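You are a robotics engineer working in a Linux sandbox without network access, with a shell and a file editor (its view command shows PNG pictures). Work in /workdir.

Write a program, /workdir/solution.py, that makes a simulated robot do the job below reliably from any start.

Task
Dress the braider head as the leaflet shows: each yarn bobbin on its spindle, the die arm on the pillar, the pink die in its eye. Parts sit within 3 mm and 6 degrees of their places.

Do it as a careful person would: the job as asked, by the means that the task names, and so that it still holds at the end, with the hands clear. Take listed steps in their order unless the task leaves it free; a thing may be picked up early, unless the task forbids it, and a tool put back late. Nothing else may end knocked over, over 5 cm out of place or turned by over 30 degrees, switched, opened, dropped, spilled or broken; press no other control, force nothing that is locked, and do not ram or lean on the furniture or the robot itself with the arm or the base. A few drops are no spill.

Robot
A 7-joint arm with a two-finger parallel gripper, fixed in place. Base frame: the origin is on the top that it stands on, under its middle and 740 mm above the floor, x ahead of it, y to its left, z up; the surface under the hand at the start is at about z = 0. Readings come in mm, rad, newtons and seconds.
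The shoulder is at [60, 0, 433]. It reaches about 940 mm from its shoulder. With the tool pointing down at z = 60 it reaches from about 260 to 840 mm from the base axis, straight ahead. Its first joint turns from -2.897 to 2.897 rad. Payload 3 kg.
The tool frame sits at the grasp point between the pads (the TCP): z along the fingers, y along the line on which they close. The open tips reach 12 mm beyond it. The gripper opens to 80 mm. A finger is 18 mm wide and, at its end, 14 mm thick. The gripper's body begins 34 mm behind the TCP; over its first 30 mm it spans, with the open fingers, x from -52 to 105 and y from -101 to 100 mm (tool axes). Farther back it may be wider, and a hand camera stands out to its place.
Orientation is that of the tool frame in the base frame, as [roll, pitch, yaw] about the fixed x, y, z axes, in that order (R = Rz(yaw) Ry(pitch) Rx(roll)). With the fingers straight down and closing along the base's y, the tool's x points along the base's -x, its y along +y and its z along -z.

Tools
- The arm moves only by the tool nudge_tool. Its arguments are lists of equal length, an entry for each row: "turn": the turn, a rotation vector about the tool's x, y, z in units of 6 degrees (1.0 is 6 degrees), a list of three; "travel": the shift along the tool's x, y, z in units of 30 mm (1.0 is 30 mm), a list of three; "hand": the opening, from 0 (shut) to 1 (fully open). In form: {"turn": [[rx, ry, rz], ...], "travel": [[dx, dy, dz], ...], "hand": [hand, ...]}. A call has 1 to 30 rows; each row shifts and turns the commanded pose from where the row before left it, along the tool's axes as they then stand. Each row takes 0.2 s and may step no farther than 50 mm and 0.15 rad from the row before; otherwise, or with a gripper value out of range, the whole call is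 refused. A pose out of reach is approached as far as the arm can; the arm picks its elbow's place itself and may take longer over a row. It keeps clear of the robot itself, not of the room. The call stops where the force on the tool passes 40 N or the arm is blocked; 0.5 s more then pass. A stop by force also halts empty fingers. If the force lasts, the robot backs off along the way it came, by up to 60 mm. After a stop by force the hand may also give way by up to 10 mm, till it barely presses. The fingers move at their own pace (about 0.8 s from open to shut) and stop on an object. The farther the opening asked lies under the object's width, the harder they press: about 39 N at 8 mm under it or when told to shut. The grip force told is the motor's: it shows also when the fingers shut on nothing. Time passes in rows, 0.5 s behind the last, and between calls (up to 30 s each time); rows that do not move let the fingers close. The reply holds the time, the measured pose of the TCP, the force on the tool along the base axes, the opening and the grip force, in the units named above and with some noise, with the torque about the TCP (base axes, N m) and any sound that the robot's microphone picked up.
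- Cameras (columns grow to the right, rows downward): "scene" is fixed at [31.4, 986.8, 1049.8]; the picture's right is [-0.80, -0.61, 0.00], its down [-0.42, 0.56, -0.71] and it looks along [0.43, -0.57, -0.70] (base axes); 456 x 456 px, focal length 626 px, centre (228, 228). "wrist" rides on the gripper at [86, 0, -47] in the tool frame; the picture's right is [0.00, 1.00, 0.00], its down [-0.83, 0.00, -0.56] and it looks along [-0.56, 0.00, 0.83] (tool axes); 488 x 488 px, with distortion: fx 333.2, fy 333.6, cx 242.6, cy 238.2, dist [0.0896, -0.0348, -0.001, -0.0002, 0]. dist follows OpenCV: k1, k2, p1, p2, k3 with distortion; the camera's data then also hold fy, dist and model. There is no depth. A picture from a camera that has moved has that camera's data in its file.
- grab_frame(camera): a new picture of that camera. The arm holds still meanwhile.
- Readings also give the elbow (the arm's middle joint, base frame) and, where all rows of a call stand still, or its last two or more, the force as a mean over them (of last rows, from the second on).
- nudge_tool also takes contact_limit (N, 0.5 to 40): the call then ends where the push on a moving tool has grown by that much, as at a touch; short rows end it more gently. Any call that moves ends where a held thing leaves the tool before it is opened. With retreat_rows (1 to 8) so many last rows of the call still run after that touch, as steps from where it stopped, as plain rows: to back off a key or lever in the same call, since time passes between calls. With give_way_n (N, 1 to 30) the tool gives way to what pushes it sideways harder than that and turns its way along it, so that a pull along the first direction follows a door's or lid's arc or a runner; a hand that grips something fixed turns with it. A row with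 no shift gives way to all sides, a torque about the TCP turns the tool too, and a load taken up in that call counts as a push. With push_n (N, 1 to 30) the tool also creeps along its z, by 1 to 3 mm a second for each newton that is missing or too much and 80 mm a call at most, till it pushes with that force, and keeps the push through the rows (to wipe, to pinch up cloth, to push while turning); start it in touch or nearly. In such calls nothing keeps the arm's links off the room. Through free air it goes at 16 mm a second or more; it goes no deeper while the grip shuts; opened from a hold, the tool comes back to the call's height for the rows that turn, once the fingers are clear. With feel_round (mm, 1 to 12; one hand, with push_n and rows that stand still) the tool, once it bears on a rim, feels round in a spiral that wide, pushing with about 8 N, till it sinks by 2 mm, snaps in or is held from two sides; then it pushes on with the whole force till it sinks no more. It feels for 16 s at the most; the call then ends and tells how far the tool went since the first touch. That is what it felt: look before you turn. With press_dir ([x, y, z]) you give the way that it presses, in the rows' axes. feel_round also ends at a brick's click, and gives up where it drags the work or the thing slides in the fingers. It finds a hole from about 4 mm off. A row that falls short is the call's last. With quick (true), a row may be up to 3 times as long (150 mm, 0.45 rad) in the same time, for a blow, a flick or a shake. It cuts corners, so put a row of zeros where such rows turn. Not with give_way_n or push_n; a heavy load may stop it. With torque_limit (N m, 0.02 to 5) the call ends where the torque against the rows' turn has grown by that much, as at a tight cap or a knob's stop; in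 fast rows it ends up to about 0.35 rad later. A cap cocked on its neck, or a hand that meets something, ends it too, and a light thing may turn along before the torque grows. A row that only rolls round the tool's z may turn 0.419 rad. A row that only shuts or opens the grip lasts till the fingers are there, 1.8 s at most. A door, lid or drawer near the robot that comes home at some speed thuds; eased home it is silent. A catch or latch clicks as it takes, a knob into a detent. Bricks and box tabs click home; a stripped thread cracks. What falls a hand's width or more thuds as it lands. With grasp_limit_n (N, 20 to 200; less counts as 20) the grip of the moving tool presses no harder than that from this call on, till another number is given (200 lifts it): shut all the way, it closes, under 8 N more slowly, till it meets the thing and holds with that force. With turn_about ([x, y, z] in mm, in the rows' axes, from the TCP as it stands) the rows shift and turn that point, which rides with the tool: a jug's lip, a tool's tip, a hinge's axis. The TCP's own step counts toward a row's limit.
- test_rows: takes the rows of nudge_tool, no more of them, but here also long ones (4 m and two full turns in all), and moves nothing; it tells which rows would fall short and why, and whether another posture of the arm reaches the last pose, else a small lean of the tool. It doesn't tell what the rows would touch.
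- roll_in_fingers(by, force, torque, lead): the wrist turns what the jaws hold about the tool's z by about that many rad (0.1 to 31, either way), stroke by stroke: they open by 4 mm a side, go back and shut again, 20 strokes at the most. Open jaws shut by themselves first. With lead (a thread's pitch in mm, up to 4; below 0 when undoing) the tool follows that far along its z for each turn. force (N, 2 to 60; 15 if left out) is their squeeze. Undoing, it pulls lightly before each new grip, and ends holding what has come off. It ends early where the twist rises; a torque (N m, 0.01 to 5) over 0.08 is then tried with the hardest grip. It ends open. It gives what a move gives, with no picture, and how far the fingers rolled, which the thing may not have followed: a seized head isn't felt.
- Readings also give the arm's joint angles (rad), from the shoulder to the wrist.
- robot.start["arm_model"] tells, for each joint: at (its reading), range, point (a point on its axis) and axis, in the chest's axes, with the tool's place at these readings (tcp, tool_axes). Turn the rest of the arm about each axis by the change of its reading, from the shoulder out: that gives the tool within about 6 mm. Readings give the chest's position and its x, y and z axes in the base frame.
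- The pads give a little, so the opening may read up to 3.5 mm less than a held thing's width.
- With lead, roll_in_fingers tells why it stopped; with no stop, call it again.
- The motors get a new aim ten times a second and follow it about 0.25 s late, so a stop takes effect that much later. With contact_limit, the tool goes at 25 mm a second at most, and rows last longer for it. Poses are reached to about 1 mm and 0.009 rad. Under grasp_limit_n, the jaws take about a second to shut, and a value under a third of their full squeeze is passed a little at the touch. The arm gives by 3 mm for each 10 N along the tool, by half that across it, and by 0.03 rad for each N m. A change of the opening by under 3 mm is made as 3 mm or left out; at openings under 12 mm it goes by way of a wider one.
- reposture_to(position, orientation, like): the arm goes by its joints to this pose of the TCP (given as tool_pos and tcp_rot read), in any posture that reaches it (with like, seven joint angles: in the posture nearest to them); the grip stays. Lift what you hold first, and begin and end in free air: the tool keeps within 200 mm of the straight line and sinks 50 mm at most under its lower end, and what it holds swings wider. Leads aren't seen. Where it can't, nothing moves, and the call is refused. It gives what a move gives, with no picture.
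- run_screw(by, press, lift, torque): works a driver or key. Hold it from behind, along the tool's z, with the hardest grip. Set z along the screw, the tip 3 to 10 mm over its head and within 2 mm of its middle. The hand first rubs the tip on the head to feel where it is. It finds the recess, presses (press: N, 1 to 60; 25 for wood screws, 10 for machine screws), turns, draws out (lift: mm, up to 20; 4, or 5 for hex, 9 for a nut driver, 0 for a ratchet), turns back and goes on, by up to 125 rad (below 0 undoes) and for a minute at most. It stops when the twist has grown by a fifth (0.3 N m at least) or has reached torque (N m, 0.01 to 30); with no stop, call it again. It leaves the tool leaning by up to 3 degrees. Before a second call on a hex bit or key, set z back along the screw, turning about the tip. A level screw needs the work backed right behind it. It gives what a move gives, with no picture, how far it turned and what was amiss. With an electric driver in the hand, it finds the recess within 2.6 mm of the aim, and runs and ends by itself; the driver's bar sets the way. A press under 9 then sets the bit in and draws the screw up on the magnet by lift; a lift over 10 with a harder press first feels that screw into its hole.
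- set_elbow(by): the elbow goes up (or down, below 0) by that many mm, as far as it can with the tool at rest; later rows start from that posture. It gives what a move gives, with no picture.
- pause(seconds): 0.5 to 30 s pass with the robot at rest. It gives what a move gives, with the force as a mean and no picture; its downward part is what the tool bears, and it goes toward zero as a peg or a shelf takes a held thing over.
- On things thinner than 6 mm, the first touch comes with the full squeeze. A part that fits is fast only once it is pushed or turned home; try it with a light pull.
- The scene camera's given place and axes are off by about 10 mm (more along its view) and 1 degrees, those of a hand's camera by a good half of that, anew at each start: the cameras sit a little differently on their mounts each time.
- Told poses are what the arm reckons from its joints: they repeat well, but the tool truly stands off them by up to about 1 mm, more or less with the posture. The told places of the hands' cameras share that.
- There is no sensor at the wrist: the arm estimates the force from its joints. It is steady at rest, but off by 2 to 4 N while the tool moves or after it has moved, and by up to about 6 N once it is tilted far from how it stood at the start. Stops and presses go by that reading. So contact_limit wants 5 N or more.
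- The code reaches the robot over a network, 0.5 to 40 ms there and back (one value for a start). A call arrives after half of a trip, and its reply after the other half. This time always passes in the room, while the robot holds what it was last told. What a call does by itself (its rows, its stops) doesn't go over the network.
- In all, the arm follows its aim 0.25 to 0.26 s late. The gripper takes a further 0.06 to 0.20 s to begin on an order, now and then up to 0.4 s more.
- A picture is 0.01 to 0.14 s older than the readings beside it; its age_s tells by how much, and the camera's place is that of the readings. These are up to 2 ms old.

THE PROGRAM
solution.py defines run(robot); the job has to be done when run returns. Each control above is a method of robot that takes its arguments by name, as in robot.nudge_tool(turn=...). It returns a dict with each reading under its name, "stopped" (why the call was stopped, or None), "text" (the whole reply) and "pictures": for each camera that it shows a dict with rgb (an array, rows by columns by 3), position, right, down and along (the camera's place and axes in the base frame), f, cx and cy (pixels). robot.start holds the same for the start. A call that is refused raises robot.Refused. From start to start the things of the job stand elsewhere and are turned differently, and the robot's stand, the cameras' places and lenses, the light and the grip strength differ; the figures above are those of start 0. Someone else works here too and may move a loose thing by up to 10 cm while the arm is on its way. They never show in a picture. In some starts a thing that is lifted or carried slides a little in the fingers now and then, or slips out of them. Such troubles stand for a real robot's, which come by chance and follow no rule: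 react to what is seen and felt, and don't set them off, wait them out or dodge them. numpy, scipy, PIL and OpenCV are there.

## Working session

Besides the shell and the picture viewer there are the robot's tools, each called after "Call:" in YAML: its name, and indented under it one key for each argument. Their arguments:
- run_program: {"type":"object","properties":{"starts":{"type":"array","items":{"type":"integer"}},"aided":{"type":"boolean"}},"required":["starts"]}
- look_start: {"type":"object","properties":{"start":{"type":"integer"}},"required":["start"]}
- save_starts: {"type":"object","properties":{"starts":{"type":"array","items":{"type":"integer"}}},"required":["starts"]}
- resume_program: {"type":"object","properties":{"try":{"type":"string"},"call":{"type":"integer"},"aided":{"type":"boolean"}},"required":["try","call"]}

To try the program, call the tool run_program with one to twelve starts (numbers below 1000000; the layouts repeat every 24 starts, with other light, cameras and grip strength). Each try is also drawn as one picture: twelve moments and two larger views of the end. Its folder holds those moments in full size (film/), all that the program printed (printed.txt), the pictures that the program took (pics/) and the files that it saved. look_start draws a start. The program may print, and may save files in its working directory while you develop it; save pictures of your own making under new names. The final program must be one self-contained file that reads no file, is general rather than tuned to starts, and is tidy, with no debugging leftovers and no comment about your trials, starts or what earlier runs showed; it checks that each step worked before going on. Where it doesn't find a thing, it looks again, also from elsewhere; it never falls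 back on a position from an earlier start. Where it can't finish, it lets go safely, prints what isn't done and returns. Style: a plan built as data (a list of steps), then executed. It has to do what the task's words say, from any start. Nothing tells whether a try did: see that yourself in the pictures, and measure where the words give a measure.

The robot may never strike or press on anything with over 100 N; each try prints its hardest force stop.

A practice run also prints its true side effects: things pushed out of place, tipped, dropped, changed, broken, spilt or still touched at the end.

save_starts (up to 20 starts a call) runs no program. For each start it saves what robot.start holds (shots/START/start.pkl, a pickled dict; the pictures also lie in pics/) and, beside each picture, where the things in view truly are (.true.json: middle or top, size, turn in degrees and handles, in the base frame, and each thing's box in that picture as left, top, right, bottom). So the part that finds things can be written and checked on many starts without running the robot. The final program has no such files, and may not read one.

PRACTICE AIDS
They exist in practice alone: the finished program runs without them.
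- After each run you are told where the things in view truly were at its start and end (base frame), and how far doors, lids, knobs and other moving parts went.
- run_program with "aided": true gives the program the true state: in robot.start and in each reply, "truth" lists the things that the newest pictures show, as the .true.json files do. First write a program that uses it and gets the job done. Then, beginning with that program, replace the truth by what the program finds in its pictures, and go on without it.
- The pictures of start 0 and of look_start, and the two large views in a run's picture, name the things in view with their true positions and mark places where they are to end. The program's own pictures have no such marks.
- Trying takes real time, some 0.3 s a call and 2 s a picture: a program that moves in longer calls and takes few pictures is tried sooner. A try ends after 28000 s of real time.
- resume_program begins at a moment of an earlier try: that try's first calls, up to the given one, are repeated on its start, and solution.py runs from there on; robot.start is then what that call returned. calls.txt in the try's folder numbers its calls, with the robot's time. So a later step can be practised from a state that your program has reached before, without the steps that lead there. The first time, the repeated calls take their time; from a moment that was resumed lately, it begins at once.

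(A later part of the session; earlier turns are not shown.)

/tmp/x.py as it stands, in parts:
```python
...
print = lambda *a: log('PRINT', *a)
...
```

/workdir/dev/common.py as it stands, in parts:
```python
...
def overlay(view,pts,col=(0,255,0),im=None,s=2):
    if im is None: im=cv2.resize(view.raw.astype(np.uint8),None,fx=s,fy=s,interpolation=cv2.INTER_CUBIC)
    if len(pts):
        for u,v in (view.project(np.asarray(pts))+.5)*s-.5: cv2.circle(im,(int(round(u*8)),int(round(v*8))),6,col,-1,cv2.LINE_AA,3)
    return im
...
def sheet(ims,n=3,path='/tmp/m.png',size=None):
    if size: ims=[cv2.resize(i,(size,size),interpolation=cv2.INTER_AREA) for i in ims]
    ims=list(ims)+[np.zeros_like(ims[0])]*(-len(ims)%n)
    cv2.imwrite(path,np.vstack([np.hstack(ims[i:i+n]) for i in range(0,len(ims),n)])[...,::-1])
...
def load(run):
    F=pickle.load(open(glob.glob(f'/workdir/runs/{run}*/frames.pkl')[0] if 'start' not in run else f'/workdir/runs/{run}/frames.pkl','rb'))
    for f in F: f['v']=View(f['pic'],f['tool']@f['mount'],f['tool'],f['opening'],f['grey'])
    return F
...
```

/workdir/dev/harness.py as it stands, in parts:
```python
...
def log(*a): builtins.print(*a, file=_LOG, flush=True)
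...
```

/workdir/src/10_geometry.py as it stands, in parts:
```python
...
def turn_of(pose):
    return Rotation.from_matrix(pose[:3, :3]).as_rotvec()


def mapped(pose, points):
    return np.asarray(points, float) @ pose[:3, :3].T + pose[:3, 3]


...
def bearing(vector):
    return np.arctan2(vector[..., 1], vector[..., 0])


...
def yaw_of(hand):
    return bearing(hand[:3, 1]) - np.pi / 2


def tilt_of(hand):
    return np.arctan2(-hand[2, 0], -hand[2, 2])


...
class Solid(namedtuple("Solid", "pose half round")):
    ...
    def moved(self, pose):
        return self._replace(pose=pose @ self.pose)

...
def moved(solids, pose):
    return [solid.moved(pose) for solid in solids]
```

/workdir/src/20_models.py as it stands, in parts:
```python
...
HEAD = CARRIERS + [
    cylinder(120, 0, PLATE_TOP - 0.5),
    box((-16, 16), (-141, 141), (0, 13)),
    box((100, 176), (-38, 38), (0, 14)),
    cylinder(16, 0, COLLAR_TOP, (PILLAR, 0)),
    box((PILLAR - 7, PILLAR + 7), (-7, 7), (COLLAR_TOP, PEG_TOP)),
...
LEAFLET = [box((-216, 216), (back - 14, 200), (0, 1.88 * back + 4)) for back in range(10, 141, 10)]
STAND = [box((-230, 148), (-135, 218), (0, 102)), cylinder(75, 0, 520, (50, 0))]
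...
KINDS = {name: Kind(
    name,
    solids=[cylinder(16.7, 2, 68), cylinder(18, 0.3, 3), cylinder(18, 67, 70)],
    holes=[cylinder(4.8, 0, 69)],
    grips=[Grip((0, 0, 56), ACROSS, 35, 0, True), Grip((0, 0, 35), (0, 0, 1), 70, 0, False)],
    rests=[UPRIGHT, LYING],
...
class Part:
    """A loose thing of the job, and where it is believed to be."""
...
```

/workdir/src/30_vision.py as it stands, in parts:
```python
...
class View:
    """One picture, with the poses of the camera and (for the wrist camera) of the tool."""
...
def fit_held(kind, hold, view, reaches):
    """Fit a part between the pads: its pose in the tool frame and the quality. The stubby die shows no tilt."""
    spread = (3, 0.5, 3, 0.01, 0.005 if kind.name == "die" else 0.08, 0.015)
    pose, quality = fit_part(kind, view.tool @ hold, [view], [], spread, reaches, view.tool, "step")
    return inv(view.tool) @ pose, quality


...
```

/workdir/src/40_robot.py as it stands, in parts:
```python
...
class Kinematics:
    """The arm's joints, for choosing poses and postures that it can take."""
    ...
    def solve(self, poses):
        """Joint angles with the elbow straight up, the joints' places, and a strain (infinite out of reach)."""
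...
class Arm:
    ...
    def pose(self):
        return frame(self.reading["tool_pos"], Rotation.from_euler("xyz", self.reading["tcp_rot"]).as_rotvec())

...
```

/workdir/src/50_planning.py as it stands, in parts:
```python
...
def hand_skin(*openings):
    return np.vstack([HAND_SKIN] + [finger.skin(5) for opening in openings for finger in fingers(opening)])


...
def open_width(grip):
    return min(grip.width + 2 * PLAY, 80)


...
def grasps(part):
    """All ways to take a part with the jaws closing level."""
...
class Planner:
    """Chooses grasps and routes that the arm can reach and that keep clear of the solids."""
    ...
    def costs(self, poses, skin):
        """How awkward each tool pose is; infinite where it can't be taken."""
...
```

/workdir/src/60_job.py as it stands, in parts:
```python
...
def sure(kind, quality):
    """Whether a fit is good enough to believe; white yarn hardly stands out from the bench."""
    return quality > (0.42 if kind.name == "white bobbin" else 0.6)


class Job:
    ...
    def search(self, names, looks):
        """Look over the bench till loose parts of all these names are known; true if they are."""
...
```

```bash
cd /workdir; cat > /tmp/a.py <<'E'
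import re,glob,numpy as np
rows=[]
for f in sorted(glob.glob('runs/01[1-8]*/log.txt')):
    prev=None
    for l in open(f):
        m=re.search(r'^\s+(\d+) (nudge|repos).* t=\d+ \[([^]]*)\].* q \[([^]]*)\]',l)
        if m:
            q=np.array(m.group(4).split(),float); p=np.array(m.group(3).split(),float)
            if prev is not None and m.group(2)=='nudge' and abs(q[2])>0.6 and abs(prev[2])<=0.6: print(f[5:17],m.group(1),p,'r',round(np.hypot(p[0]-60,p[1])),q,'from',prev)
            rows.append(q); prev=q
R=np.array(rows)
for lo in np.arange(2.3,3.0,0.1):
    s=R[abs(R[:,3]-lo)<0.01]
    if len(s): print(round(lo,1),len(s),np.percentile(abs(s[:,2]),[50,90,99,100]))
E
python3 /tmp/a.py
```

```text
011_start0/l 69 [327.9 128.2 193. ] r 297 [ 1.4  0.4 -1.2  2.6 -2.2 -0.5  1. ] from [ 0.7  0.3  0.1  2.7 -0.3  0.1 -0.2]
011_start0/l 77 [329.1 127.9 161.9] r 298 [ 1.2  0.5 -1.   2.6 -2.1 -0.5  0.9] from [ 0.8  0.5 -0.6  2.7 -1.7 -0.3  0.4]
011_start0/l 328 [787.7 159.4 138.8] r 745 [-0.6  1.3  0.9  1.6 -0.3  0.4 -1.2] from [ 0.1  1.6  0.1  0.7  0.   0.2 -0.2]
011_start10/ 69 [ 357.6 -176.4  193.8] r 346 [ 1.2  0.6 -1.4  2.8  1.2  0.6 -2.1] from [-0.1  0.6  0.   2.5 -0.2  0.  -0.4]
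011_start10/ 121 [ 473.  -129.3  194.4] r 433 [-1.4  0.5  1.   2.4 -0.4  0.9 -2.4] from [-1.   0.8  0.6  2.  -0.2  0.5 -1.5]
011_start10/ 272 [315.3  26.1 537.2] r 257 [-2.2  1.1  2.6  2.5 -0.3  1.8  0.9] from [-0.1  0.7  0.2  2.8  0.5 -0.2 -0.1]
011_start10/ 289 [ 635.3 -338.4  335.3] r 667 [-1.1  0.6  0.7  1.7 -0.2  1.   1.6] from [-1.   1.   0.4  1.6 -0.4  0.6  1.7]
011_start11/ 94 [591.6 195.4 192.6] r 566 [ 1.1  0.7 -0.7  2.  -0.   0.9 -1.1] from [ 0.8  0.9 -0.5  1.7 -0.2  0.4 -1.7]
011_start11/ 102 [591.  196.3 161.3] r 566 [ 1.1  0.7 -0.7  2.  -0.   0.8 -1. ] from [ 1.1  0.9 -0.6  1.9  0.   0.8 -1. ]
011_start11/ 145 [681.4 127.5 335.1] r 634 [-0.5  0.5  0.7  1.8 -0.4  1.  -3. ] from [-0.3  0.8  0.5  1.8 -0.6  0.7 -2.8]
011_start11/ 157 [690.1 122.7 335.1] r 642 [-0.5  0.5  0.8  1.8 -0.4  1.  -3. ] from [-0.3  0.9  0.5  1.8 -0.7  0.7 -2.8]
011_start2/l 93 [ 295.6 -491.6  192.6] r 545 [-2.3  0.7  1.   2.3 -0.3  0.3 -1.2] from [-1.2  1.6  0.1  0.6  0.   0.5 -0.2]
011_start2/l 160 [ 181.9 -444.3  193.6] r 461 [-2.2  0.5  0.8  2.3 -0.4  0.9 -2.6] from [-2.   0.8  0.6  1.9 -0.1  0.7 -1.8]
011_start4/l 58 [292.6 122.8 116.3] r 263 [ 0.9  0.4 -0.7  2.9 -1.3 -0.3 -0.2] from [ 0.4 -0.1  0.   2.4  0.   1.4 -0. ]
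011_start5/l 57 [433.9  67.4 334.7] r 380 [ 1.9  0.7 -1.8  2.4  0.6  1.4 -0.4] from [ 0.1  0.2  0.   3.   0.2  0.3 -0. ]
011_start6/l 92 [542.  245.  194.7] r 541 [-0.2  0.5  0.7  2.2 -0.5  0.6 -2.8] from [ 0.1  1.   0.4  1.7 -0.7  0.6 -2.7]
011_start6/l 108 [541.3 245.  335. ] r 540 [-0.4  0.2  0.9  2.2 -0.2  0.8 -3.1] from [-0.2  0.6  0.6  2.2 -0.6  0.5 -2.8]
011_start6/l 174 [427.  130.4 194.4] r 389 [-0.4  0.1  0.7  2.8 -0.2  0.3 -2.1] from [-0.1  0.9  0.3  1.8 -0.6  0.5 -2. ]
011_start6/l 184 [427.  130.1 334.3] r 389 [-0.3 -0.4  0.7  2.7  0.3  0.8 -2.5] from [-0.3  0.2  0.5  2.7 -0.5  0.2 -1.9]
011_start7/l 69 [329.  228.9 192.8] r 353 [ 1.4  0.1 -0.7  2.6  0.2  0.8 -3.1] from [ 1.6  0.2 -0.4  2.8  0.3  0.5 -3.2]
011_start7/l 79 [349.1 246.8 335.1] r 380 [ 1.4 -0.2 -0.8  2.5 -0.1  1.2 -2.9] from [ 1.4  0.3 -0.6  2.6  0.4  0.7 -3.3]
011_start7/l 238 [513.1 414.2 334.9] r 614 [ 0.1  0.4  0.7  1.9 -0.3  0.9 -2.7] from [ 0.3  0.8  0.5  1.9 -0.6  0.6 -2.6]
011_start7/l 258 [510.4 414.7 335.1] r 612 [ 0.1  0.4  0.7  1.9 -0.3  1.  -2.7] from [ 0.2  0.7  0.5  1.9 -0.6  0.6 -2.5]
011_start7/l 301 [718.7 285.   68.1] r 718 [-0.2  1.3  0.7  1.4 -0.2  0.6 -1.5] from [ 0.4  1.6  0.1  0.6 -0.   0.4 -0.2]
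011_start8/l 70 [ 323.2 -141.9  195. ] r 299 [ 0.4 -0.  -0.9  2.8 -0.2  0.7 -3.2] from [ 0.5  0.1 -0.5  3.  -0.1  0.4 -3.3]
011_start8/l 95 [ 484.7 -209.4  193.8] r 474 [-1.8  0.7  1.1  2.5 -0.3  0.5 -1.6] from [-1.2  0.9  0.6  1.9 -0.1  0.2 -1.1]
011_start8/l 204 [273.8  52.2 116. ] r 220 [-1.2 -0.7  2.1  2.9  1.6  0.6 -1.5] from [ 0.3 -0.2 -0.   2.5 -0.   1.4  0. ]
011_start8/l 262 [ 437.7 -257.4  194.7] r 457 [ 0.4  0.6 -0.9  2.2  0.3  1.1 -0.7] from [ 0.   1.  -0.6  1.8  0.   0.4 -1.5]
011_start9/l 111 [325.1  -2.7 115.7] r 265 [-1.7 -0.6  2.2  2.9  1.7  0.5 -1.2] from [ 0.  -0.3 -0.   2.6  0.   1.3  0. ]
011_start9/l 245 [814.   82.8  67.2] r 759 [-0.6  1.4  0.9  1.3 -0.3  0.5 -1.3] from [ 0.1  1.6  0.1  0.7  0.   0.2 -0.2]
014_start24/ 101 [696.9 184.9 137.9] r 663 [-0.7  1.1  0.9  1.9 -0.2  0.2 -1.3] from [ 0.   1.6  0.4  0.7  0.   0.3 -0.7]
014_start24/ 154 [377.5 243.1 194.8] r 400 [-0.2  0.1  0.8  2.7 -0.3  0.3 -2.3] from [ 0.2  0.5  0.4  2.4 -0.5  0.4 -1.5]
014_start24/ 165 [377.9 241.9 334.9] r 399 [-0.1 -0.4  0.7  2.7  0.4  0.8 -2.8] from [-0.   0.3  0.6  2.7 -0.5  0.3 -2.1]
014_start24/ 214 [638.2 104.  334.8] r 587 [ 0.9  0.3 -0.7  2.  -0.1  1.   1.6] from [ 0.8  0.5 -0.6  2.  -0.   0.8  1.6]
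014_start24/ 439 [200.8 174.7 192. ] r 224 [ 0.1 -0.2  0.7  3.   0.9  0.8 -0.5] from [ 0.5  0.   0.2  3.   1.   0.6 -0.5]
014_start25/ 129 [ 377.  -310.5  103.7] r 444 [-1.7  0.7  0.7  2.4 -0.2  0.5 -2.7] from [-1.1  0.5  0.2  2.5 -0.5  0.2 -2.1]
014_start25/ 180 [ 131.1 -493.4  192.8] r 498 [-2.1  0.5  0.7  2.1 -0.3  1.  -2.8] from [-2.   0.7  0.5  1.8 -0.   0.9 -2. ]
014_start25/ 188 [ 130.7 -492.5  161.1] r 498 [-2.1  0.6  0.7  2.1 -0.4  0.9 -2.7] from [-2.   0.7  0.6  2.1 -0.5  0.9 -2.7]
014_start25/ 337 [ 307.9 -197.6  140. ] r 317 [-1.6  0.3  0.8  2.8  0.1  0.4 -0.6] from [-1.4  0.4  0.6  2.8  0.   0.3 -0.5]
014_start25/ 388 [  88.4 -271.4  120.3] r 273 [-0.8  0.3 -0.7  3.  -0.5 -0.2  0.1] from [-1.   0.5 -0.4  3.  -0.3 -0.4  0. ]
014_start26/ 126 [ 310.6 -583.4  135.9] r 635 [-1.9  1.1  0.8  1.5 -0.4  1.2 -2.2] from [-1.7  1.1  0.6  1.4 -0.1  0.6 -1.2]
014_start26/ 179 [ 180.7 -442.1  194.5] r 458 [-2.   0.4  0.7  2.3 -0.2  0.9 -2.7] from [-1.9  0.7  0.5  1.9 -0.1  0.8 -2.2]
014_start26/ 190 [ 180.1 -442.1  334.9] r 458 [-2.1  0.1  0.7  2.2  0.   1.2 -2.9] from [-2.   0.5  0.6  2.3 -0.3  0.8 -2.7]
014_start27/ 312 [ 235.3 -141.4  116.6] r 225 [-2.1 -0.7  2.1  2.9  1.6  0.6 -1.8] from [-0.6 -0.2 -0.   2.5 -0.   1.4  0. ]
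014_start27/ 419 [  91.7 -214.1  130.1] r 216 [-0.6  0.2 -0.7  3.   0.   0.5  0.7] from [-0.8  0.4 -0.4  2.9  0.3  0.3  0.5]
014_start28/ 137 [231.3 277.5 111.7] r 326 [-0.1  0.6  0.9  2.9  0.7 -0.2 -3.7] from [ 1.2  0.3 -0.1  2.7  0.5  0.5 -3.1]
014_start34/ 165 [ 474.1 -129.6  193.3] r 434 [-1.4  0.5  1.   2.4 -0.4  0.9 -2.4] from [-1.   0.8  0.6  2.  -0.2  0.5 -1.5]
014_start34/ 299 [ 611.5 -217.1  335. ] r 593 [-1.1  0.3  0.7  2.  -0.3  0.9 -2.8] from [-0.9  0.7  0.5  2.  -0.6  0.6 -2.6]
016_start34/ 583 [ 652.7 -254.   335.2] r 645 [-1.   0.5  0.7  1.7 -0.3  1.1 -2.3] from [-0.9  1.   0.5  1.7 -0.6  0.7 -2.2]
016_start34/ 605 [ 503.9 -400.8  334.8] r 598 [-1.4  0.3  0.7  2.  -0.3  0.9 -2.9] from [-1.1  0.8  0.4  1.9 -0.6  0.5 -2.7]
016_start34/ 627 [ 632.1 -274.4  334.9] r 635 [-1.1  0.5  0.8  1.8 -0.4  1.  -2.6] from [-0.9  0.9  0.5  1.8 -0.7  0.6 -2.4]
016_start34/ 649 [ 503.7 -400.   334.6] r 597 [-1.4  0.3  0.7  2.  -0.2  0.9 -2.9] from [-1.1  0.8  0.4  1.9 -0.6  0.4 -2.7]
017_start25/ 617 [ 335.4 -280.9  334.1] r 393 [-1.7 -0.   1.   2.3 -0.2  1.4 -3. ] from [-1.4  0.7  0.6  2.3 -0.8  1.  -2.5]
017_start27/ 344 [264.9 -52.8  89.3] r 212 [-1.8 -0.7  2.3  2.9  1.9  0.5 -2.1] from [-0.2 -0.2  0.   2.6  0.   1.4  0. ]
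017_start29/ 160 [ 405.9 -363.4  334.7] r 502 [-0.1 -0.  -0.7  2.4 -0.2  0.7  1.2] from [-0.3  0.4 -0.5  2.4  0.2  0.3  0.9]
017_start31/ 250 [719.  285.8  67.4] r 718 [-0.2  1.3  0.8  1.3 -0.3  0.7 -1.6] from [ 0.3  1.6  0.2  0.7 -0.   0.4 -0.3]
017_start31/ 440 [227.4 373.   32. ] r 409 [ 2.2  1.  -0.7  2.5  0.  -0.1 -1.3] from [ 1.6  0.6 -0.6  2.6 -1.  -0.3 -2. ]
017_start31/ 447 [228.3 383.   88.2] r 418 [ 2.1  0.9 -0.7  2.1  0.   1.1 -0.7] from [ 2.   1.1 -0.6  2.   0.   1.  -0.6]
017_start31/ 607 [150.9 369.  335.3] r 380 [ 0.5 -0.2  0.8  2.4  0.1  1.3 -2.7] from [ 0.7  0.5  0.5  2.5 -0.6  0.7 -2.2]
017_start31/ 728 [294.1 329.5 158.1] r 404 [ 1.5  0.6 -0.7  2.2 -2.4 -0.5 -0.4] from [ 1.7  0.8 -0.1  2.3 -1.5  0.7 -0.1]
017_start31/ 731 [253.1 356.1 100.7] r 405 [ 1.8  0.9 -0.7  2.  -2.6 -0.6  1.5] from [ 1.1  0.5 -0.3  2.1 -2.8 -0.6 -0.1]
017_start31/ 747 [250.  357.2 335.6] r 405 [ 1.8 -0.5 -0.8  2.8 -1.4  0.6 -0. ] from [ 1.7  1.1 -0.6  1.9 -2.5 -0.5  1.6]
017_start31/ 851 [410.4 267.1 192.5] r 441 [ 0.1  0.6  0.8  2.1 -0.7  1.4 -3.2] from [ 0.1  0.6  0.5  2.2 -0.7  0.5 -2.1]
018_start26/ 188 [ 357.7 -700.3  136.7] r 761 [-1.8  1.2  0.7  1.4 -0.1  0.5 -1.2] from [-1.2  1.6  0.   0.7  0.   0.4 -0.1]
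018_start26/ 338 [429.2 -90.6 335.3] r 380 [-1.3 -0.4  1.   2.5  0.3  1.1 -3.5] from [-1.1  0.6  0.6  2.6 -0.9  0.5 -2.5]
018_start30/ 144 [376.7 177.1 193.9] r 363 [-1.3  0.8  1.3  2.8 -0.2  0.3 -1.7] from [ 0.9  0.3 -0.   2.7 -0.6  0.2 -0.7]
018_start30/ 194 [597.  335.1 335.1] r 633 [-0.   0.5  0.7  1.7 -0.3  1.2 -2.9] from [ 0.1  0.9  0.5  1.7 -0.6  0.9 -2.8]
018_start30/ 231 [542.2 244.3 335.3] r 541 [-0.4  0.1  0.8  2.2 -0.1  0.8 -3.1] from [-0.1  0.5  0.6  2.2 -0.6  0.5 -2.8]
018_start30/ 273 [600.  134.7 335.3] r 557 [-0.5  0.2  0.8  2.1  0.1  0.9 -2.6] from [-0.4  0.5  0.6  2.2 -0.2  0.6 -2.5]
018_start30/ 386 [424.1 130.5 194.5] r 387 [-0.4  0.1  0.7  2.8 -0.2  0.3 -2.1] from [-0.1  0.9  0.3  1.9 -0.5  0.5 -1.9]
018_start30/ 399 [425.5 128.3 335.7] r 387 [-0.3 -0.4  0.7  2.7  0.4  0.8 -2.5] from [-0.3  0.2  0.5  2.7 -0.5  0.2 -1.9]
018_start30/ 441 [697.5 211.1 334.8] r 672 [-0.4  0.7  0.8  1.6 -0.1  1.1 -1.7] from [-0.3  1.   0.6  1.6 -0.3  0.8 -1.8]
018_start30/ 483 [749.8 192.  122.3] r 716 [ 0.8  1.2 -0.7  1.3  0.4  0.9  0.6] from [ 0.4  0.4 -0.2  2.4  0.1  0.2 -1. ]
018_start32/ 74 [ 322.8 -141.2  193.7] r 298 [ 0.2 -0.1 -0.7  2.9 -0.2  0.6 -3.2] from [ 0.4  0.4 -0.3  2.5  0.1  0.6 -3.4]
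018_start32/ 215 [ 642.2 -307.   137.5] r 658 [-1.2  0.9  0.7  2.  -0.1  0.2 -1.1] from [-0.6  1.5  0.2  0.8  0.   0.3 -0.5]
018_start32/ 492 [ 644.2 -481.7  137.1] r 757 [-1.3  1.1  0.7  1.5 -0.1  0.5 -1.2] from [-0.7  1.6  0.1  0.7  0.1  0.4 -0.2]
018_start32/ 841 [ 633.1 -259.5  335.4] r 629 [-1.1  0.6  0.7  1.6  0.   1.2 -2.1] from [-0.9  1.   0.5  1.6 -0.1  0.9 -2.1]
018_start32/ 1025 [ 594.8 -323.6   69.7] r 625 [-1.3  1.3  0.8  1.3 -0.3  1.2 -2.1] from [-1.   0.9  0.3  1.9 -0.6  0.5 -1.1]
2.3 859 [0.1 0.5 1.8 1.9]
2.4 1018 [0.1 0.4 1.6 1.8]
2.5 1582 [0.1 0.4 2.1 2.6]
2.6 1353 [0.  0.3 1.9 2.5]
2.7 926 [0.1   0.4   1.775 2.6  ]
2.8 503 [0.1   0.6   2.498 2.5  ]
2.9 175 [0.1   0.7   2.226 2.4  ]
3.0 1118 [0.2 1.  1.  2. ]
```

```bash
cd /workdir; cat > /tmp/a.py <<'E'
exec(open('dev/common.py').read())
F=load('018_start35')
f=F[-1]; print(len(F), f['head'][:3,3], np.degrees(bearing(f['head'][:3,0])))
parts=[Part(KINDS[n],p) for n,p,pl in f['parts']]
for p in parts: print(p.kind.name,p.middle,p.pose[:3,2])
import pickle
st=pickle.load(open('shots/11/start.pkl','rb')); K=Kinematics(st)
part=[p for p in parts if abs(p.pose[2,2])<.2][0]
sol=STAND+[s for p in parts if p is not part for s in p.solids]+moved(HEAD,f['head'])+moved(LEAFLET,f['leaflet'])
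P=Planner(K,sol,f['head'])
for g in part.kind.grips:
    G=[x for x in grasps(part) if x.grip is g][:26]; T=[x.tool for x in G]
    a,_,s=K.solve(T); c=P.costs(T,hand_skin(g.width,open_width(g)))
    print(g.width)
    for t,aa,ss,cc in zip(T,a,s,c):
        if np.isfinite(ss): print(' yaw',round(np.degrees(yaw_of(t))),'tilt',round(np.degrees(tilt_of(t))),aa,round(ss,2),round(cc,2))
sheet([overlay(F[-2]['v'],[],s=1),overlay(F[-1]['v'],[],s=1)],2)
E
python3 /tmp/a.py
```

```text
71 [509.9  161.36  -0.51] -90.15327806701391
blue bobbin [682.43 127.6   34.98] [-0. -0.  1.]
white bobbin [680.16 227.38  35.03] [0. 0. 1.]
white bobbin [749.75 288.71  35.05] [ 0. -0.  1.]
die [325.56 294.65  14.26] [-0. -0.  1.]
blue bobbin [249.66 311.98  34.72] [ 0. -0.  1.]
white bobbin [296.16 220.04  35.05] [ 0.   -0.01  1.  ]
die arm [287.72  -2.37   7.17] [-0.  0.  1.]
red bobbin [849.99 313.18  35.03] [-0. -0.  1.]
white bobbin [619.45 301.45  35.03] [ 0. -0.  1.]
red bobbin [229.72 140.17  17.47] [ 0.8  0.6 -0. ]
35
 yaw -143 tilt 8 [ 0.68  0.71  0.    2.86 -0.02 -0.29 -3.09] 3.41 inf
 yaw -143 tilt 16 [ 0.66  0.67  0.    2.81 -0.07 -0.05 -3.06] 1.78 inf
 yaw -143 tilt 24 [ 0.72  0.65  0.    2.73  0.18  0.18 -3.25] 0.99 inf
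 yaw -143 tilt 32 [ 0.69  0.66  0.    2.65  0.06  0.39 -3.16] 0.25 inf
 yaw -143 tilt 40 [ 0.68  0.69  0.    2.56  0.04  0.59 -3.15] 0.0 inf
 yaw -143 tilt 48 [ 0.68  0.74  0.    2.45  0.03  0.78 -3.14] 0.0 inf
 yaw 37 tilt -48 [ 0.68  0.74  0.    2.45  0.03  0.78 -0.  ] 0.0 inf
 yaw 37 tilt -40 [ 0.68  0.69  0.    2.55  0.04  0.59 -0.01] 0.0 inf
 yaw 37 tilt -32 [ 0.69  0.66  0.    2.65  0.06  0.39 -0.02] 0.25 inf
 yaw 37 tilt -24 [ 0.72  0.65  0.    2.73  0.18  0.18 -0.11] 0.78 inf
 yaw 37 tilt -16 [ 0.66  0.67  0.    2.81 -0.07 -0.05  0.08] 1.78 inf
 yaw 37 tilt -8 [ 0.68  0.71  0.    2.86 -0.02 -0.29  0.05] 3.4 inf
70
 yaw -53 tilt -48 [ 0.3   0.74  0.    2.64  1.45  0.78 -0.32] 1.07 3.07
 yaw -53 tilt -40 [ 0.41  0.7   0.    2.67  1.62  0.68 -0.37] 1.37 inf
 yaw -53 tilt -32 [ 0.52  0.67  0.    2.69  1.8   0.57 -0.42] 1.62 inf
 yaw -53 tilt -24 [ 0.63  0.66  0.    2.69  2.    0.46 -0.48] 1.8 inf
 yaw -53 tilt -16 [ 0.73  0.67  0.    2.66  2.22  0.35 -0.58] 1.91 inf
 yaw -53 tilt -8 [ 0.8   0.69  0.    2.61  2.49  0.23 -0.78] 2.36 inf
 yaw -233 tilt -48 [ 1.06  0.74  0.    2.63 -1.37  0.77  0.3 ] 0.93 inf
 yaw -233 tilt -40 [ 0.95  0.7   0.    2.67 -1.53  0.66  0.35] 1.25 inf
 yaw -233 tilt -32 [ 0.84  0.67  0.    2.68 -1.72  0.55  0.41] 1.51 inf
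 yaw -233 tilt -24 [ 0.73  0.66  0.    2.68 -1.93  0.45  0.49] 1.71 inf
 yaw -233 tilt -16 [ 0.64  0.67  0.    2.66 -2.16  0.34  0.61] 1.85 inf
 yaw -233 tilt -8 [ 0.57  0.69  0.    2.61 -2.45  0.22  0.82] 2.2 inf
 yaw -233 tilt 32 [ 0.52  0.67  0.    2.69  1.8   0.57 -3.56] 3.06 inf
 yaw -233 tilt 40 [ 0.41  0.7   0.    2.68  1.62  0.68 -3.51] 2.61 inf
 yaw -233 tilt 48 [ 0.3   0.74  0.    2.64  1.46  0.78 -3.47] 2.14 inf
```

View /tmp/m.png

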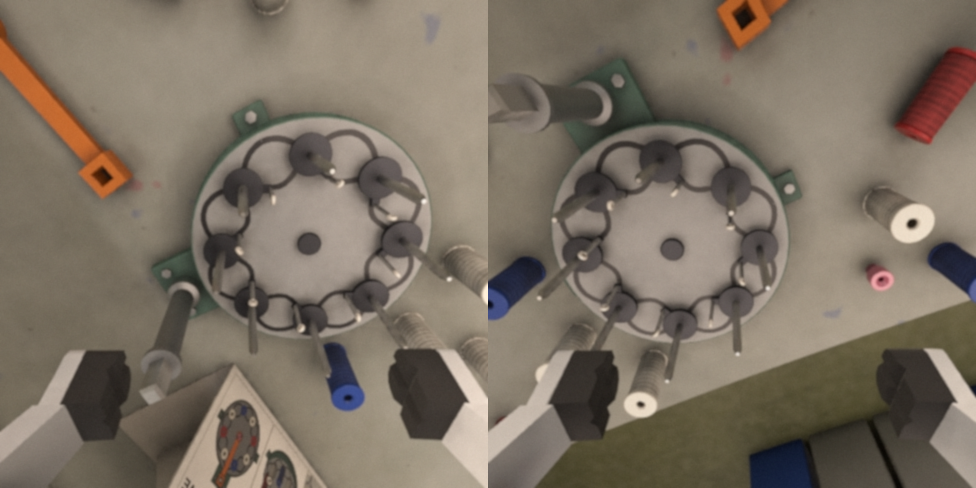

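```bash
cd /workdir; cat > /tmp/a.py <<'E'
exec(open('dev/common.py').read())
import collections
D=collections.defaultdict(list)
for r in sorted(glob.glob('runs/011_*')):
    F=pickle.load(open(r+'/frames.pkl','rb')); H=F[-1]['head']; seen={}
    for f in F[:16]:
        for t in f['truth'] or []:
            if 'centre' in t: seen[(t['name'],tuple(np.round(np.array(t['centre'])/30)))]=t
            else: D['other'].append(t['name'])
    for t in seen.values(): D[t['name']].append(np.r_[mapped(inv(H),t['centre']),t['size']])
    print(r, 'robot in head frame',mapped(inv(H),(60,0,0)).round())
for k,v in D.items():
    if k=='other': print(set(v)); continue
    v=np.array(v); print(k,len(v),v.min(0).round(),v.max(0).round())
E
python3 /tmp/a.py; python3 -c "
import json,glob
print([ (t['name'],t.get('centre') or t.get('top'),t.get('size')) for t in (lambda j: j if isinstance(j,list) else j['things'])(json.load(open(glob.glob('/workdir/shots/0/pics/*scene.true.json')[0]))) if 'bobbin' not in t['name']])"
```

```text
runs/011_start0 robot in head frame [ 161. -350.    0.]
runs/011_start10 robot in head frame [ 120. -417.   -0.]
runs/011_start11 robot in head frame [ 162. -450.    1.]
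runs/011_start2 robot in head frame [ 202. -410.    0.]
runs/011_start4 robot in head frame [ 162. -451.   -1.]
runs/011_start5 robot in head frame [  70. -469.    1.]
runs/011_start6 robot in head frame [ 212. -401.   -0.]
runs/011_start7 robot in head frame [ 262. -351.    0.]
runs/011_start8 robot in head frame [ 120. -368.    0.]
runs/011_start9 robot in head frame [ -38. -450.    0.]
yarn bobbin 81 [-197. -392.   34.   35.   35.   70.] [237. 495.  36.  35.  35.  70.]
die arm 10 [-178. -319.   11.   34.  181.   24.] [210. -20.  13.  34. 181.  24.]
braiding die 10 [-160. -426.   13.   24.   24.   28.] [  40. -150.   15.   24.   24.   28.]
braider leaflet 10 [231. 135. 132. 420. 193. 265.] [375. 345. 134. 420. 193. 265.]
[('die arm', [309.0, -48.0, 12.0], [34.0, 181.0, 24.0]), ('braiding die', [201.0, 175.0, 14.0], [24.0, 24.0, 28.0])]
```

View /workdir/start0/pics/000_scene.png

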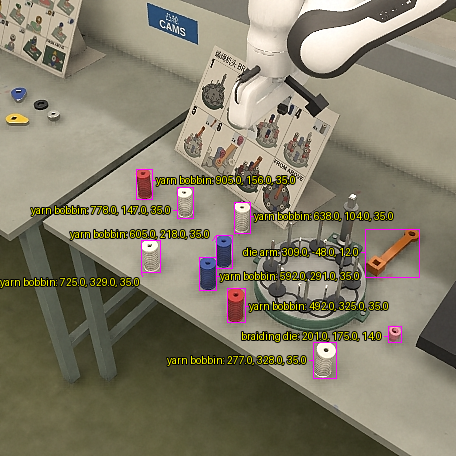

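```bash
cd /workdir; cat dev/holds.py; cat > /tmp/hold_eval.py <<'E'
exec(open('dev/common.py').read())
# collect (reference frame, later frames) from the logs
cases=[]
for r in sorted(glob.glob('runs/01[1-8]_*')):
    F=load(r[5:]); ref=None
    for i,f in enumerate(F):
        if f['opening']<75 and f.get('fits') and not f['held'] and len(f['fits'])==1 and i and F[i-1].get('fits') and norm((f['tool']-F[i-1]['tool'])[:3,3])<70 and f['tool'][2,3]<F[i-1]['tool'][2,3]-40 and f['opening']<F[i-1]['opening']-5:
            ref=i
        elif f['held'] and ref is not None and f.get('fits') and f['truth'] and F[ref]['truth']:
            name=F[ref]['fits'][0][0]; hold=inv(F[ref]['tool'])@F[ref]['fits'][0][1]
            c0={'die arm': (74.5, 0, 12), 'die': (0, 0, 14)}.get(name, (0, 0, 35))
            def true(g):
                p=mapped(g['tool']@hold,c0); T=[t for t in g['truth'] if 'centre' in t and t['name'] in ('yarn bobbin','die arm','braiding die')]
                if not T: return None
                t=min(T,key=lambda t:norm(t['centre']-p)); return (mapped(inv(g['tool']),t['centre']),t['tilt']) if norm(t['centre']-p)<30 else None
            a,b=true(F[ref]),true(f)
            if a and b: cases.append(dict(run=r[5:],i=i,name=name,hold=hold,c0=c0,v0=F[ref]['v'],v1=f['v'],slide=b[0]-a[0],tilt=b[1]))
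pickle.dump([{**c,'v0':c['v0'].__dict__|{'fingers':[tuple(s) for s in c['v0'].fingers]},'v1':c['v1'].__dict__|{'fingers':[tuple(s) for s in c['v1'].fingers]}} for c in cases],open('/tmp/holds.pkl','wb'))
import collections; print(len(cases),collections.Counter(c['name'] for c in cases)); print([ (c['run'],c['i'],c['name'],c['slide'].round(1).tolist()) for c in cases if norm(c['slide'])>2.5])
E
python3 /tmp/hold_eval.py; ls -la /tmp/holds.pkl
```

```text
import re,sys,glob,numpy as np
np.set_printoptions(precision=1,suppress=True,linewidth=170)
for f in sorted(glob.glob(f'runs/{sys.argv[1]}*/log.txt')):
    out=[]
    for l in open(f):
        m=re.search(r'hold \[([^]]*)\].*NOW (\w+ ?\w*) \[.*tilt ([\d.]+) .*ERR \[([^]]*)\] truetilt (\d+)',l)
        if m:
            e=np.array(m[4].split(),float); h=np.array(m[1].split(),float)
            if abs(e).max()>1.5 or float(m[3])>1.5 or int(m[5])>1: out.append(f'{m[2]} h{h} tilt{m[3]} e{e} tt{m[5]}')
    print(f[5:-8],out)bash:  4123 Killed                     python3 /tmp/hold_eval.py
ls: cannot access '/tmp/holds.pkl': No such file or directory
```

```bash
cd /workdir; free -g | head -2; df -h /workdir | tail -1; du -sh runs; cat > /tmp/hold_eval.py <<'E'
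exec(open('dev/common.py').read())
cases=[]
slim=lambda f:{k:f[k] for k in ('pic','tool','mount','opening','grey')}
for r in sorted(glob.glob('runs/01[1-8]_*')):
    F=pickle.load(open(r+'/frames.pkl','rb')); ref=None
    for i,f in enumerate(F):
        if f['opening']<75 and f.get('fits') and not f['held'] and len(f['fits'])==1 and i and F[i-1].get('fits') and norm((f['tool']-F[i-1]['tool'])[:3,3])<70 and f['tool'][2,3]<F[i-1]['tool'][2,3]-40 and f['opening']<F[i-1]['opening']-5:
            ref=i
        elif f['held'] and ref is not None and f.get('fits') and f['truth'] and F[ref]['truth']:
            name=F[ref]['fits'][0][0]; hold=inv(F[ref]['tool'])@F[ref]['fits'][0][1]
            c0={'die arm': (74.5, 0, 12), 'die': (0, 0, 14)}.get(name, (0, 0, 35))
            def true(g):
                p=mapped(g['tool']@hold,c0); T=[t for t in g['truth'] if 'centre' in t and t['name'] in ('yarn bobbin','die arm','braiding die')]
                if not T: return None
                t=min(T,key=lambda t:norm(t['centre']-p)); return (mapped(inv(g['tool']),t['centre']),t['tilt']) if norm(t['centre']-p)<30 else None
            a,b=true(F[ref]),true(f)
            if a and b: cases.append(dict(run=r[5:],i=i,name=name,hold=hold,c0=c0,f0=slim(F[ref]),f1=slim(f),slide=b[0]-a[0],tilt=b[1]))
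    del F
pickle.dump(cases,open('dev/holds.pkl','wb'))
import collections; print(len(cases),collections.Counter(c['name'] for c in cases)); print([ (c['run'],c['i'],c['name'],c['slide'].round(1).tolist()) for c in cases if norm(c['slide'])>2.5])
E
python3 /tmp/hold_eval.py; ls -la dev/holds.pkl
```

```text
               total        used        free      shared  buff/cache   available
Mem:               3           0           3           0           0           3
/dev/vda        252G  5.1G   77G   7% /
3.8G	runs
327 Counter({'white bobbin': 104, 'die': 73, 'red bobbin': 57, 'blue bobbin': 51, 'die arm': 42})
[('016_start34', 118, 'die', [0.4, -0.3, 2.7]), ('017_start29', 58, 'white bobbin', [-3.0, 0.3, 11.0]), ('017_start29', 59, 'white bobbin', [-2.4, -0.0, 11.0]), ('018_start30', 31, 'red bobbin', [0.7, -2.8, -0.5]), ('018_start30', 55, 'blue bobbin', [-0.2, -3.3, -0.7]), ('018_start30', 79, 'white bobbin', [0.5, -2.4, -0.9]), ('018_start30', 120, 'white bobbin', [-0.4, 3.8, -0.1])]
-rw-r--r-- 1 agent agent 457769540 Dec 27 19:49 dev/holds.pkl
```

```bash
cd /workdir; cat > /tmp/he.py <<'E'
exec(open('dev/common.py').read())
cases=pickle.load(open('dev/holds.pkl','rb'))
V=lambda f:View(f['pic'],f['tool']@f['mount'],f['tool'],f['opening'],f['grey'])
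def old(kind,hold,v0,v1):
    seen=fit_held(kind,hold,v0,(5,4,3))[0]
    near,far=(fit_held(kind,seen,v1,r) for r in ((4,3),(24,12,6,4,3)))
    now,q=far if far[1]>near[1]+.08 else near
    return now@inv(seen),q
def better(a,b,m=.08): return b if b[1]>a[1]+m else a
def new(kind,hold,v0,v1):
    then=better(fit_held(kind,hold,v0,(5,4,3)),fit_held(kind,hold,v0,(12,6,4,3)))
    now=better(fit_held(kind,then[0],v1,(4,3)),fit_held(kind,then[0],v1,(24,12,6,4,3)))
    then=better(fit_held(kind,now[0],v0,(4,3)),then)
    return now[0]@inv(then[0]),min(now[1],then[1])
def size(kind,hold,s,q):
    foot=hold[:3,3]; return norm(mapped(s,foot)-foot),np.degrees(norm(turn_of(s))),q
R={}
for c in cases:
    k=KINDS[c['name']]; v0,v1=V(c['f0']),V(c['f1'])
    a,b=[size(k,c['hold'],*m(k,c['hold'],v0,v1)) for m in (old,new)]
    R.setdefault(c['name'],[]).append(a+b)
    if (a[0]>1.5 and sure(k,a[2])) or (b[0]>1.5 and sure(k,b[2])): print(c['run'],c['i'],c['name'],np.array(a),np.array(b),c['slide'].round(1),c['tilt'])
for n,r in R.items():
    r=np.array(r); print(n,'old',np.percentile(r[:,0],[50,90,98]),np.percentile(r[:,2],[2,10,50]),'new',np.percentile(r[:,3],[50,90,98]),np.percentile(r[:,5],[2,10,50]))
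E
time python3 /tmp/he.py
```

```text
011_start11 56 white bobbin [1.57 1.56 0.78] [0.33 0.6  0.78] [ 0.1 -0.6 -0.3] 0
011_start2 52 white bobbin [1.56 0.43 0.68] [0.29 0.16 0.68] [ 0.2  0.1 -0.4] 0
011_start8 42 white bobbin [2.08 0.72 0.7 ] [1.4 0.5 0.7] [ 0.7 -0.   0.1] 0
011_start9 63 die arm [5.17 2.28 0.8 ] [4.97 2.11 0.73] [-0.4  0.7  1.8] 3
016_start34 97 die [1.69 0.06 0.8 ] [0.68 0.04 0.75] [-0.7 -0.  -0.2] 114
016_start34 118 die [2.6  0.02 0.67] [2.6  0.02 0.67] [ 0.4 -0.3  2.7] 180
017_start27 88 die [1.5  0.01 0.62] [1.61 0.07 0.62] [-0.5  0.1  0.9] 1
018_start30 26 red bobbin [3.04 0.28 0.85] [0.25 0.18 0.4 ] [-0.1  0.8 -0.7] 91
018_start30 79 white bobbin [2.43 3.22 0.73] [1.91 1.57 0.73] [ 0.5 -2.4 -0.9] 0
018_start30 91 white bobbin [1.98 1.59 0.68] [1.56 1.88 0.68] [-0.4  0.6  0.1] 1
018_start30 98 white bobbin [3.27 2.53 0.67] [1.87 1.65 0.67] [1.7 1.5 0.2] 0
018_start30 120 white bobbin [1.7  2.23 0.7 ] [0.16 0.15 0.68] [-0.4  3.8 -0.1] 0
018_start30 142 die arm [2.72 3.93 0.87] [0.22 0.82 0.63] [-0.6 -1.4  0.4] 1
018_start30 143 die arm [2.85 3.47 0.8 ] [0.29 1.28 0.66] [-0.7 -1.9  0.9] 5
018_start30 144 die arm [3.28 3.75 0.77] [0.45 0.83 0.68] [ 0.3 -2.  -0.8] 4
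red bobbin old [0.15 0.34 0.84] [0.7  0.72 0.77] new [0.13 0.29 0.38] [0.65 0.72 0.77]
white bobbin old [0.45 1.24 2.07] [0.6  0.63 0.69] new [0.31 0.78 1.55] [0.57 0.62 0.68]
die arm old [0.18 0.95 3.62] [0.66 0.73 0.8 ] new [0.2  0.62 1.89] [0.61 0.66 0.76]
die old [0.35 1.03 1.61] [0.6  0.63 0.76] new [0.32 0.96 1.41] [0.58 0.62 0.75]
blue bobbin old [0.21 0.49 0.6 ] [0.65 0.7  0.77] new [0.21 0.4  0.55] [0.6  0.68 0.75]
real	0m31.509s
user	0m30.989s
sys	0m0.688s
```

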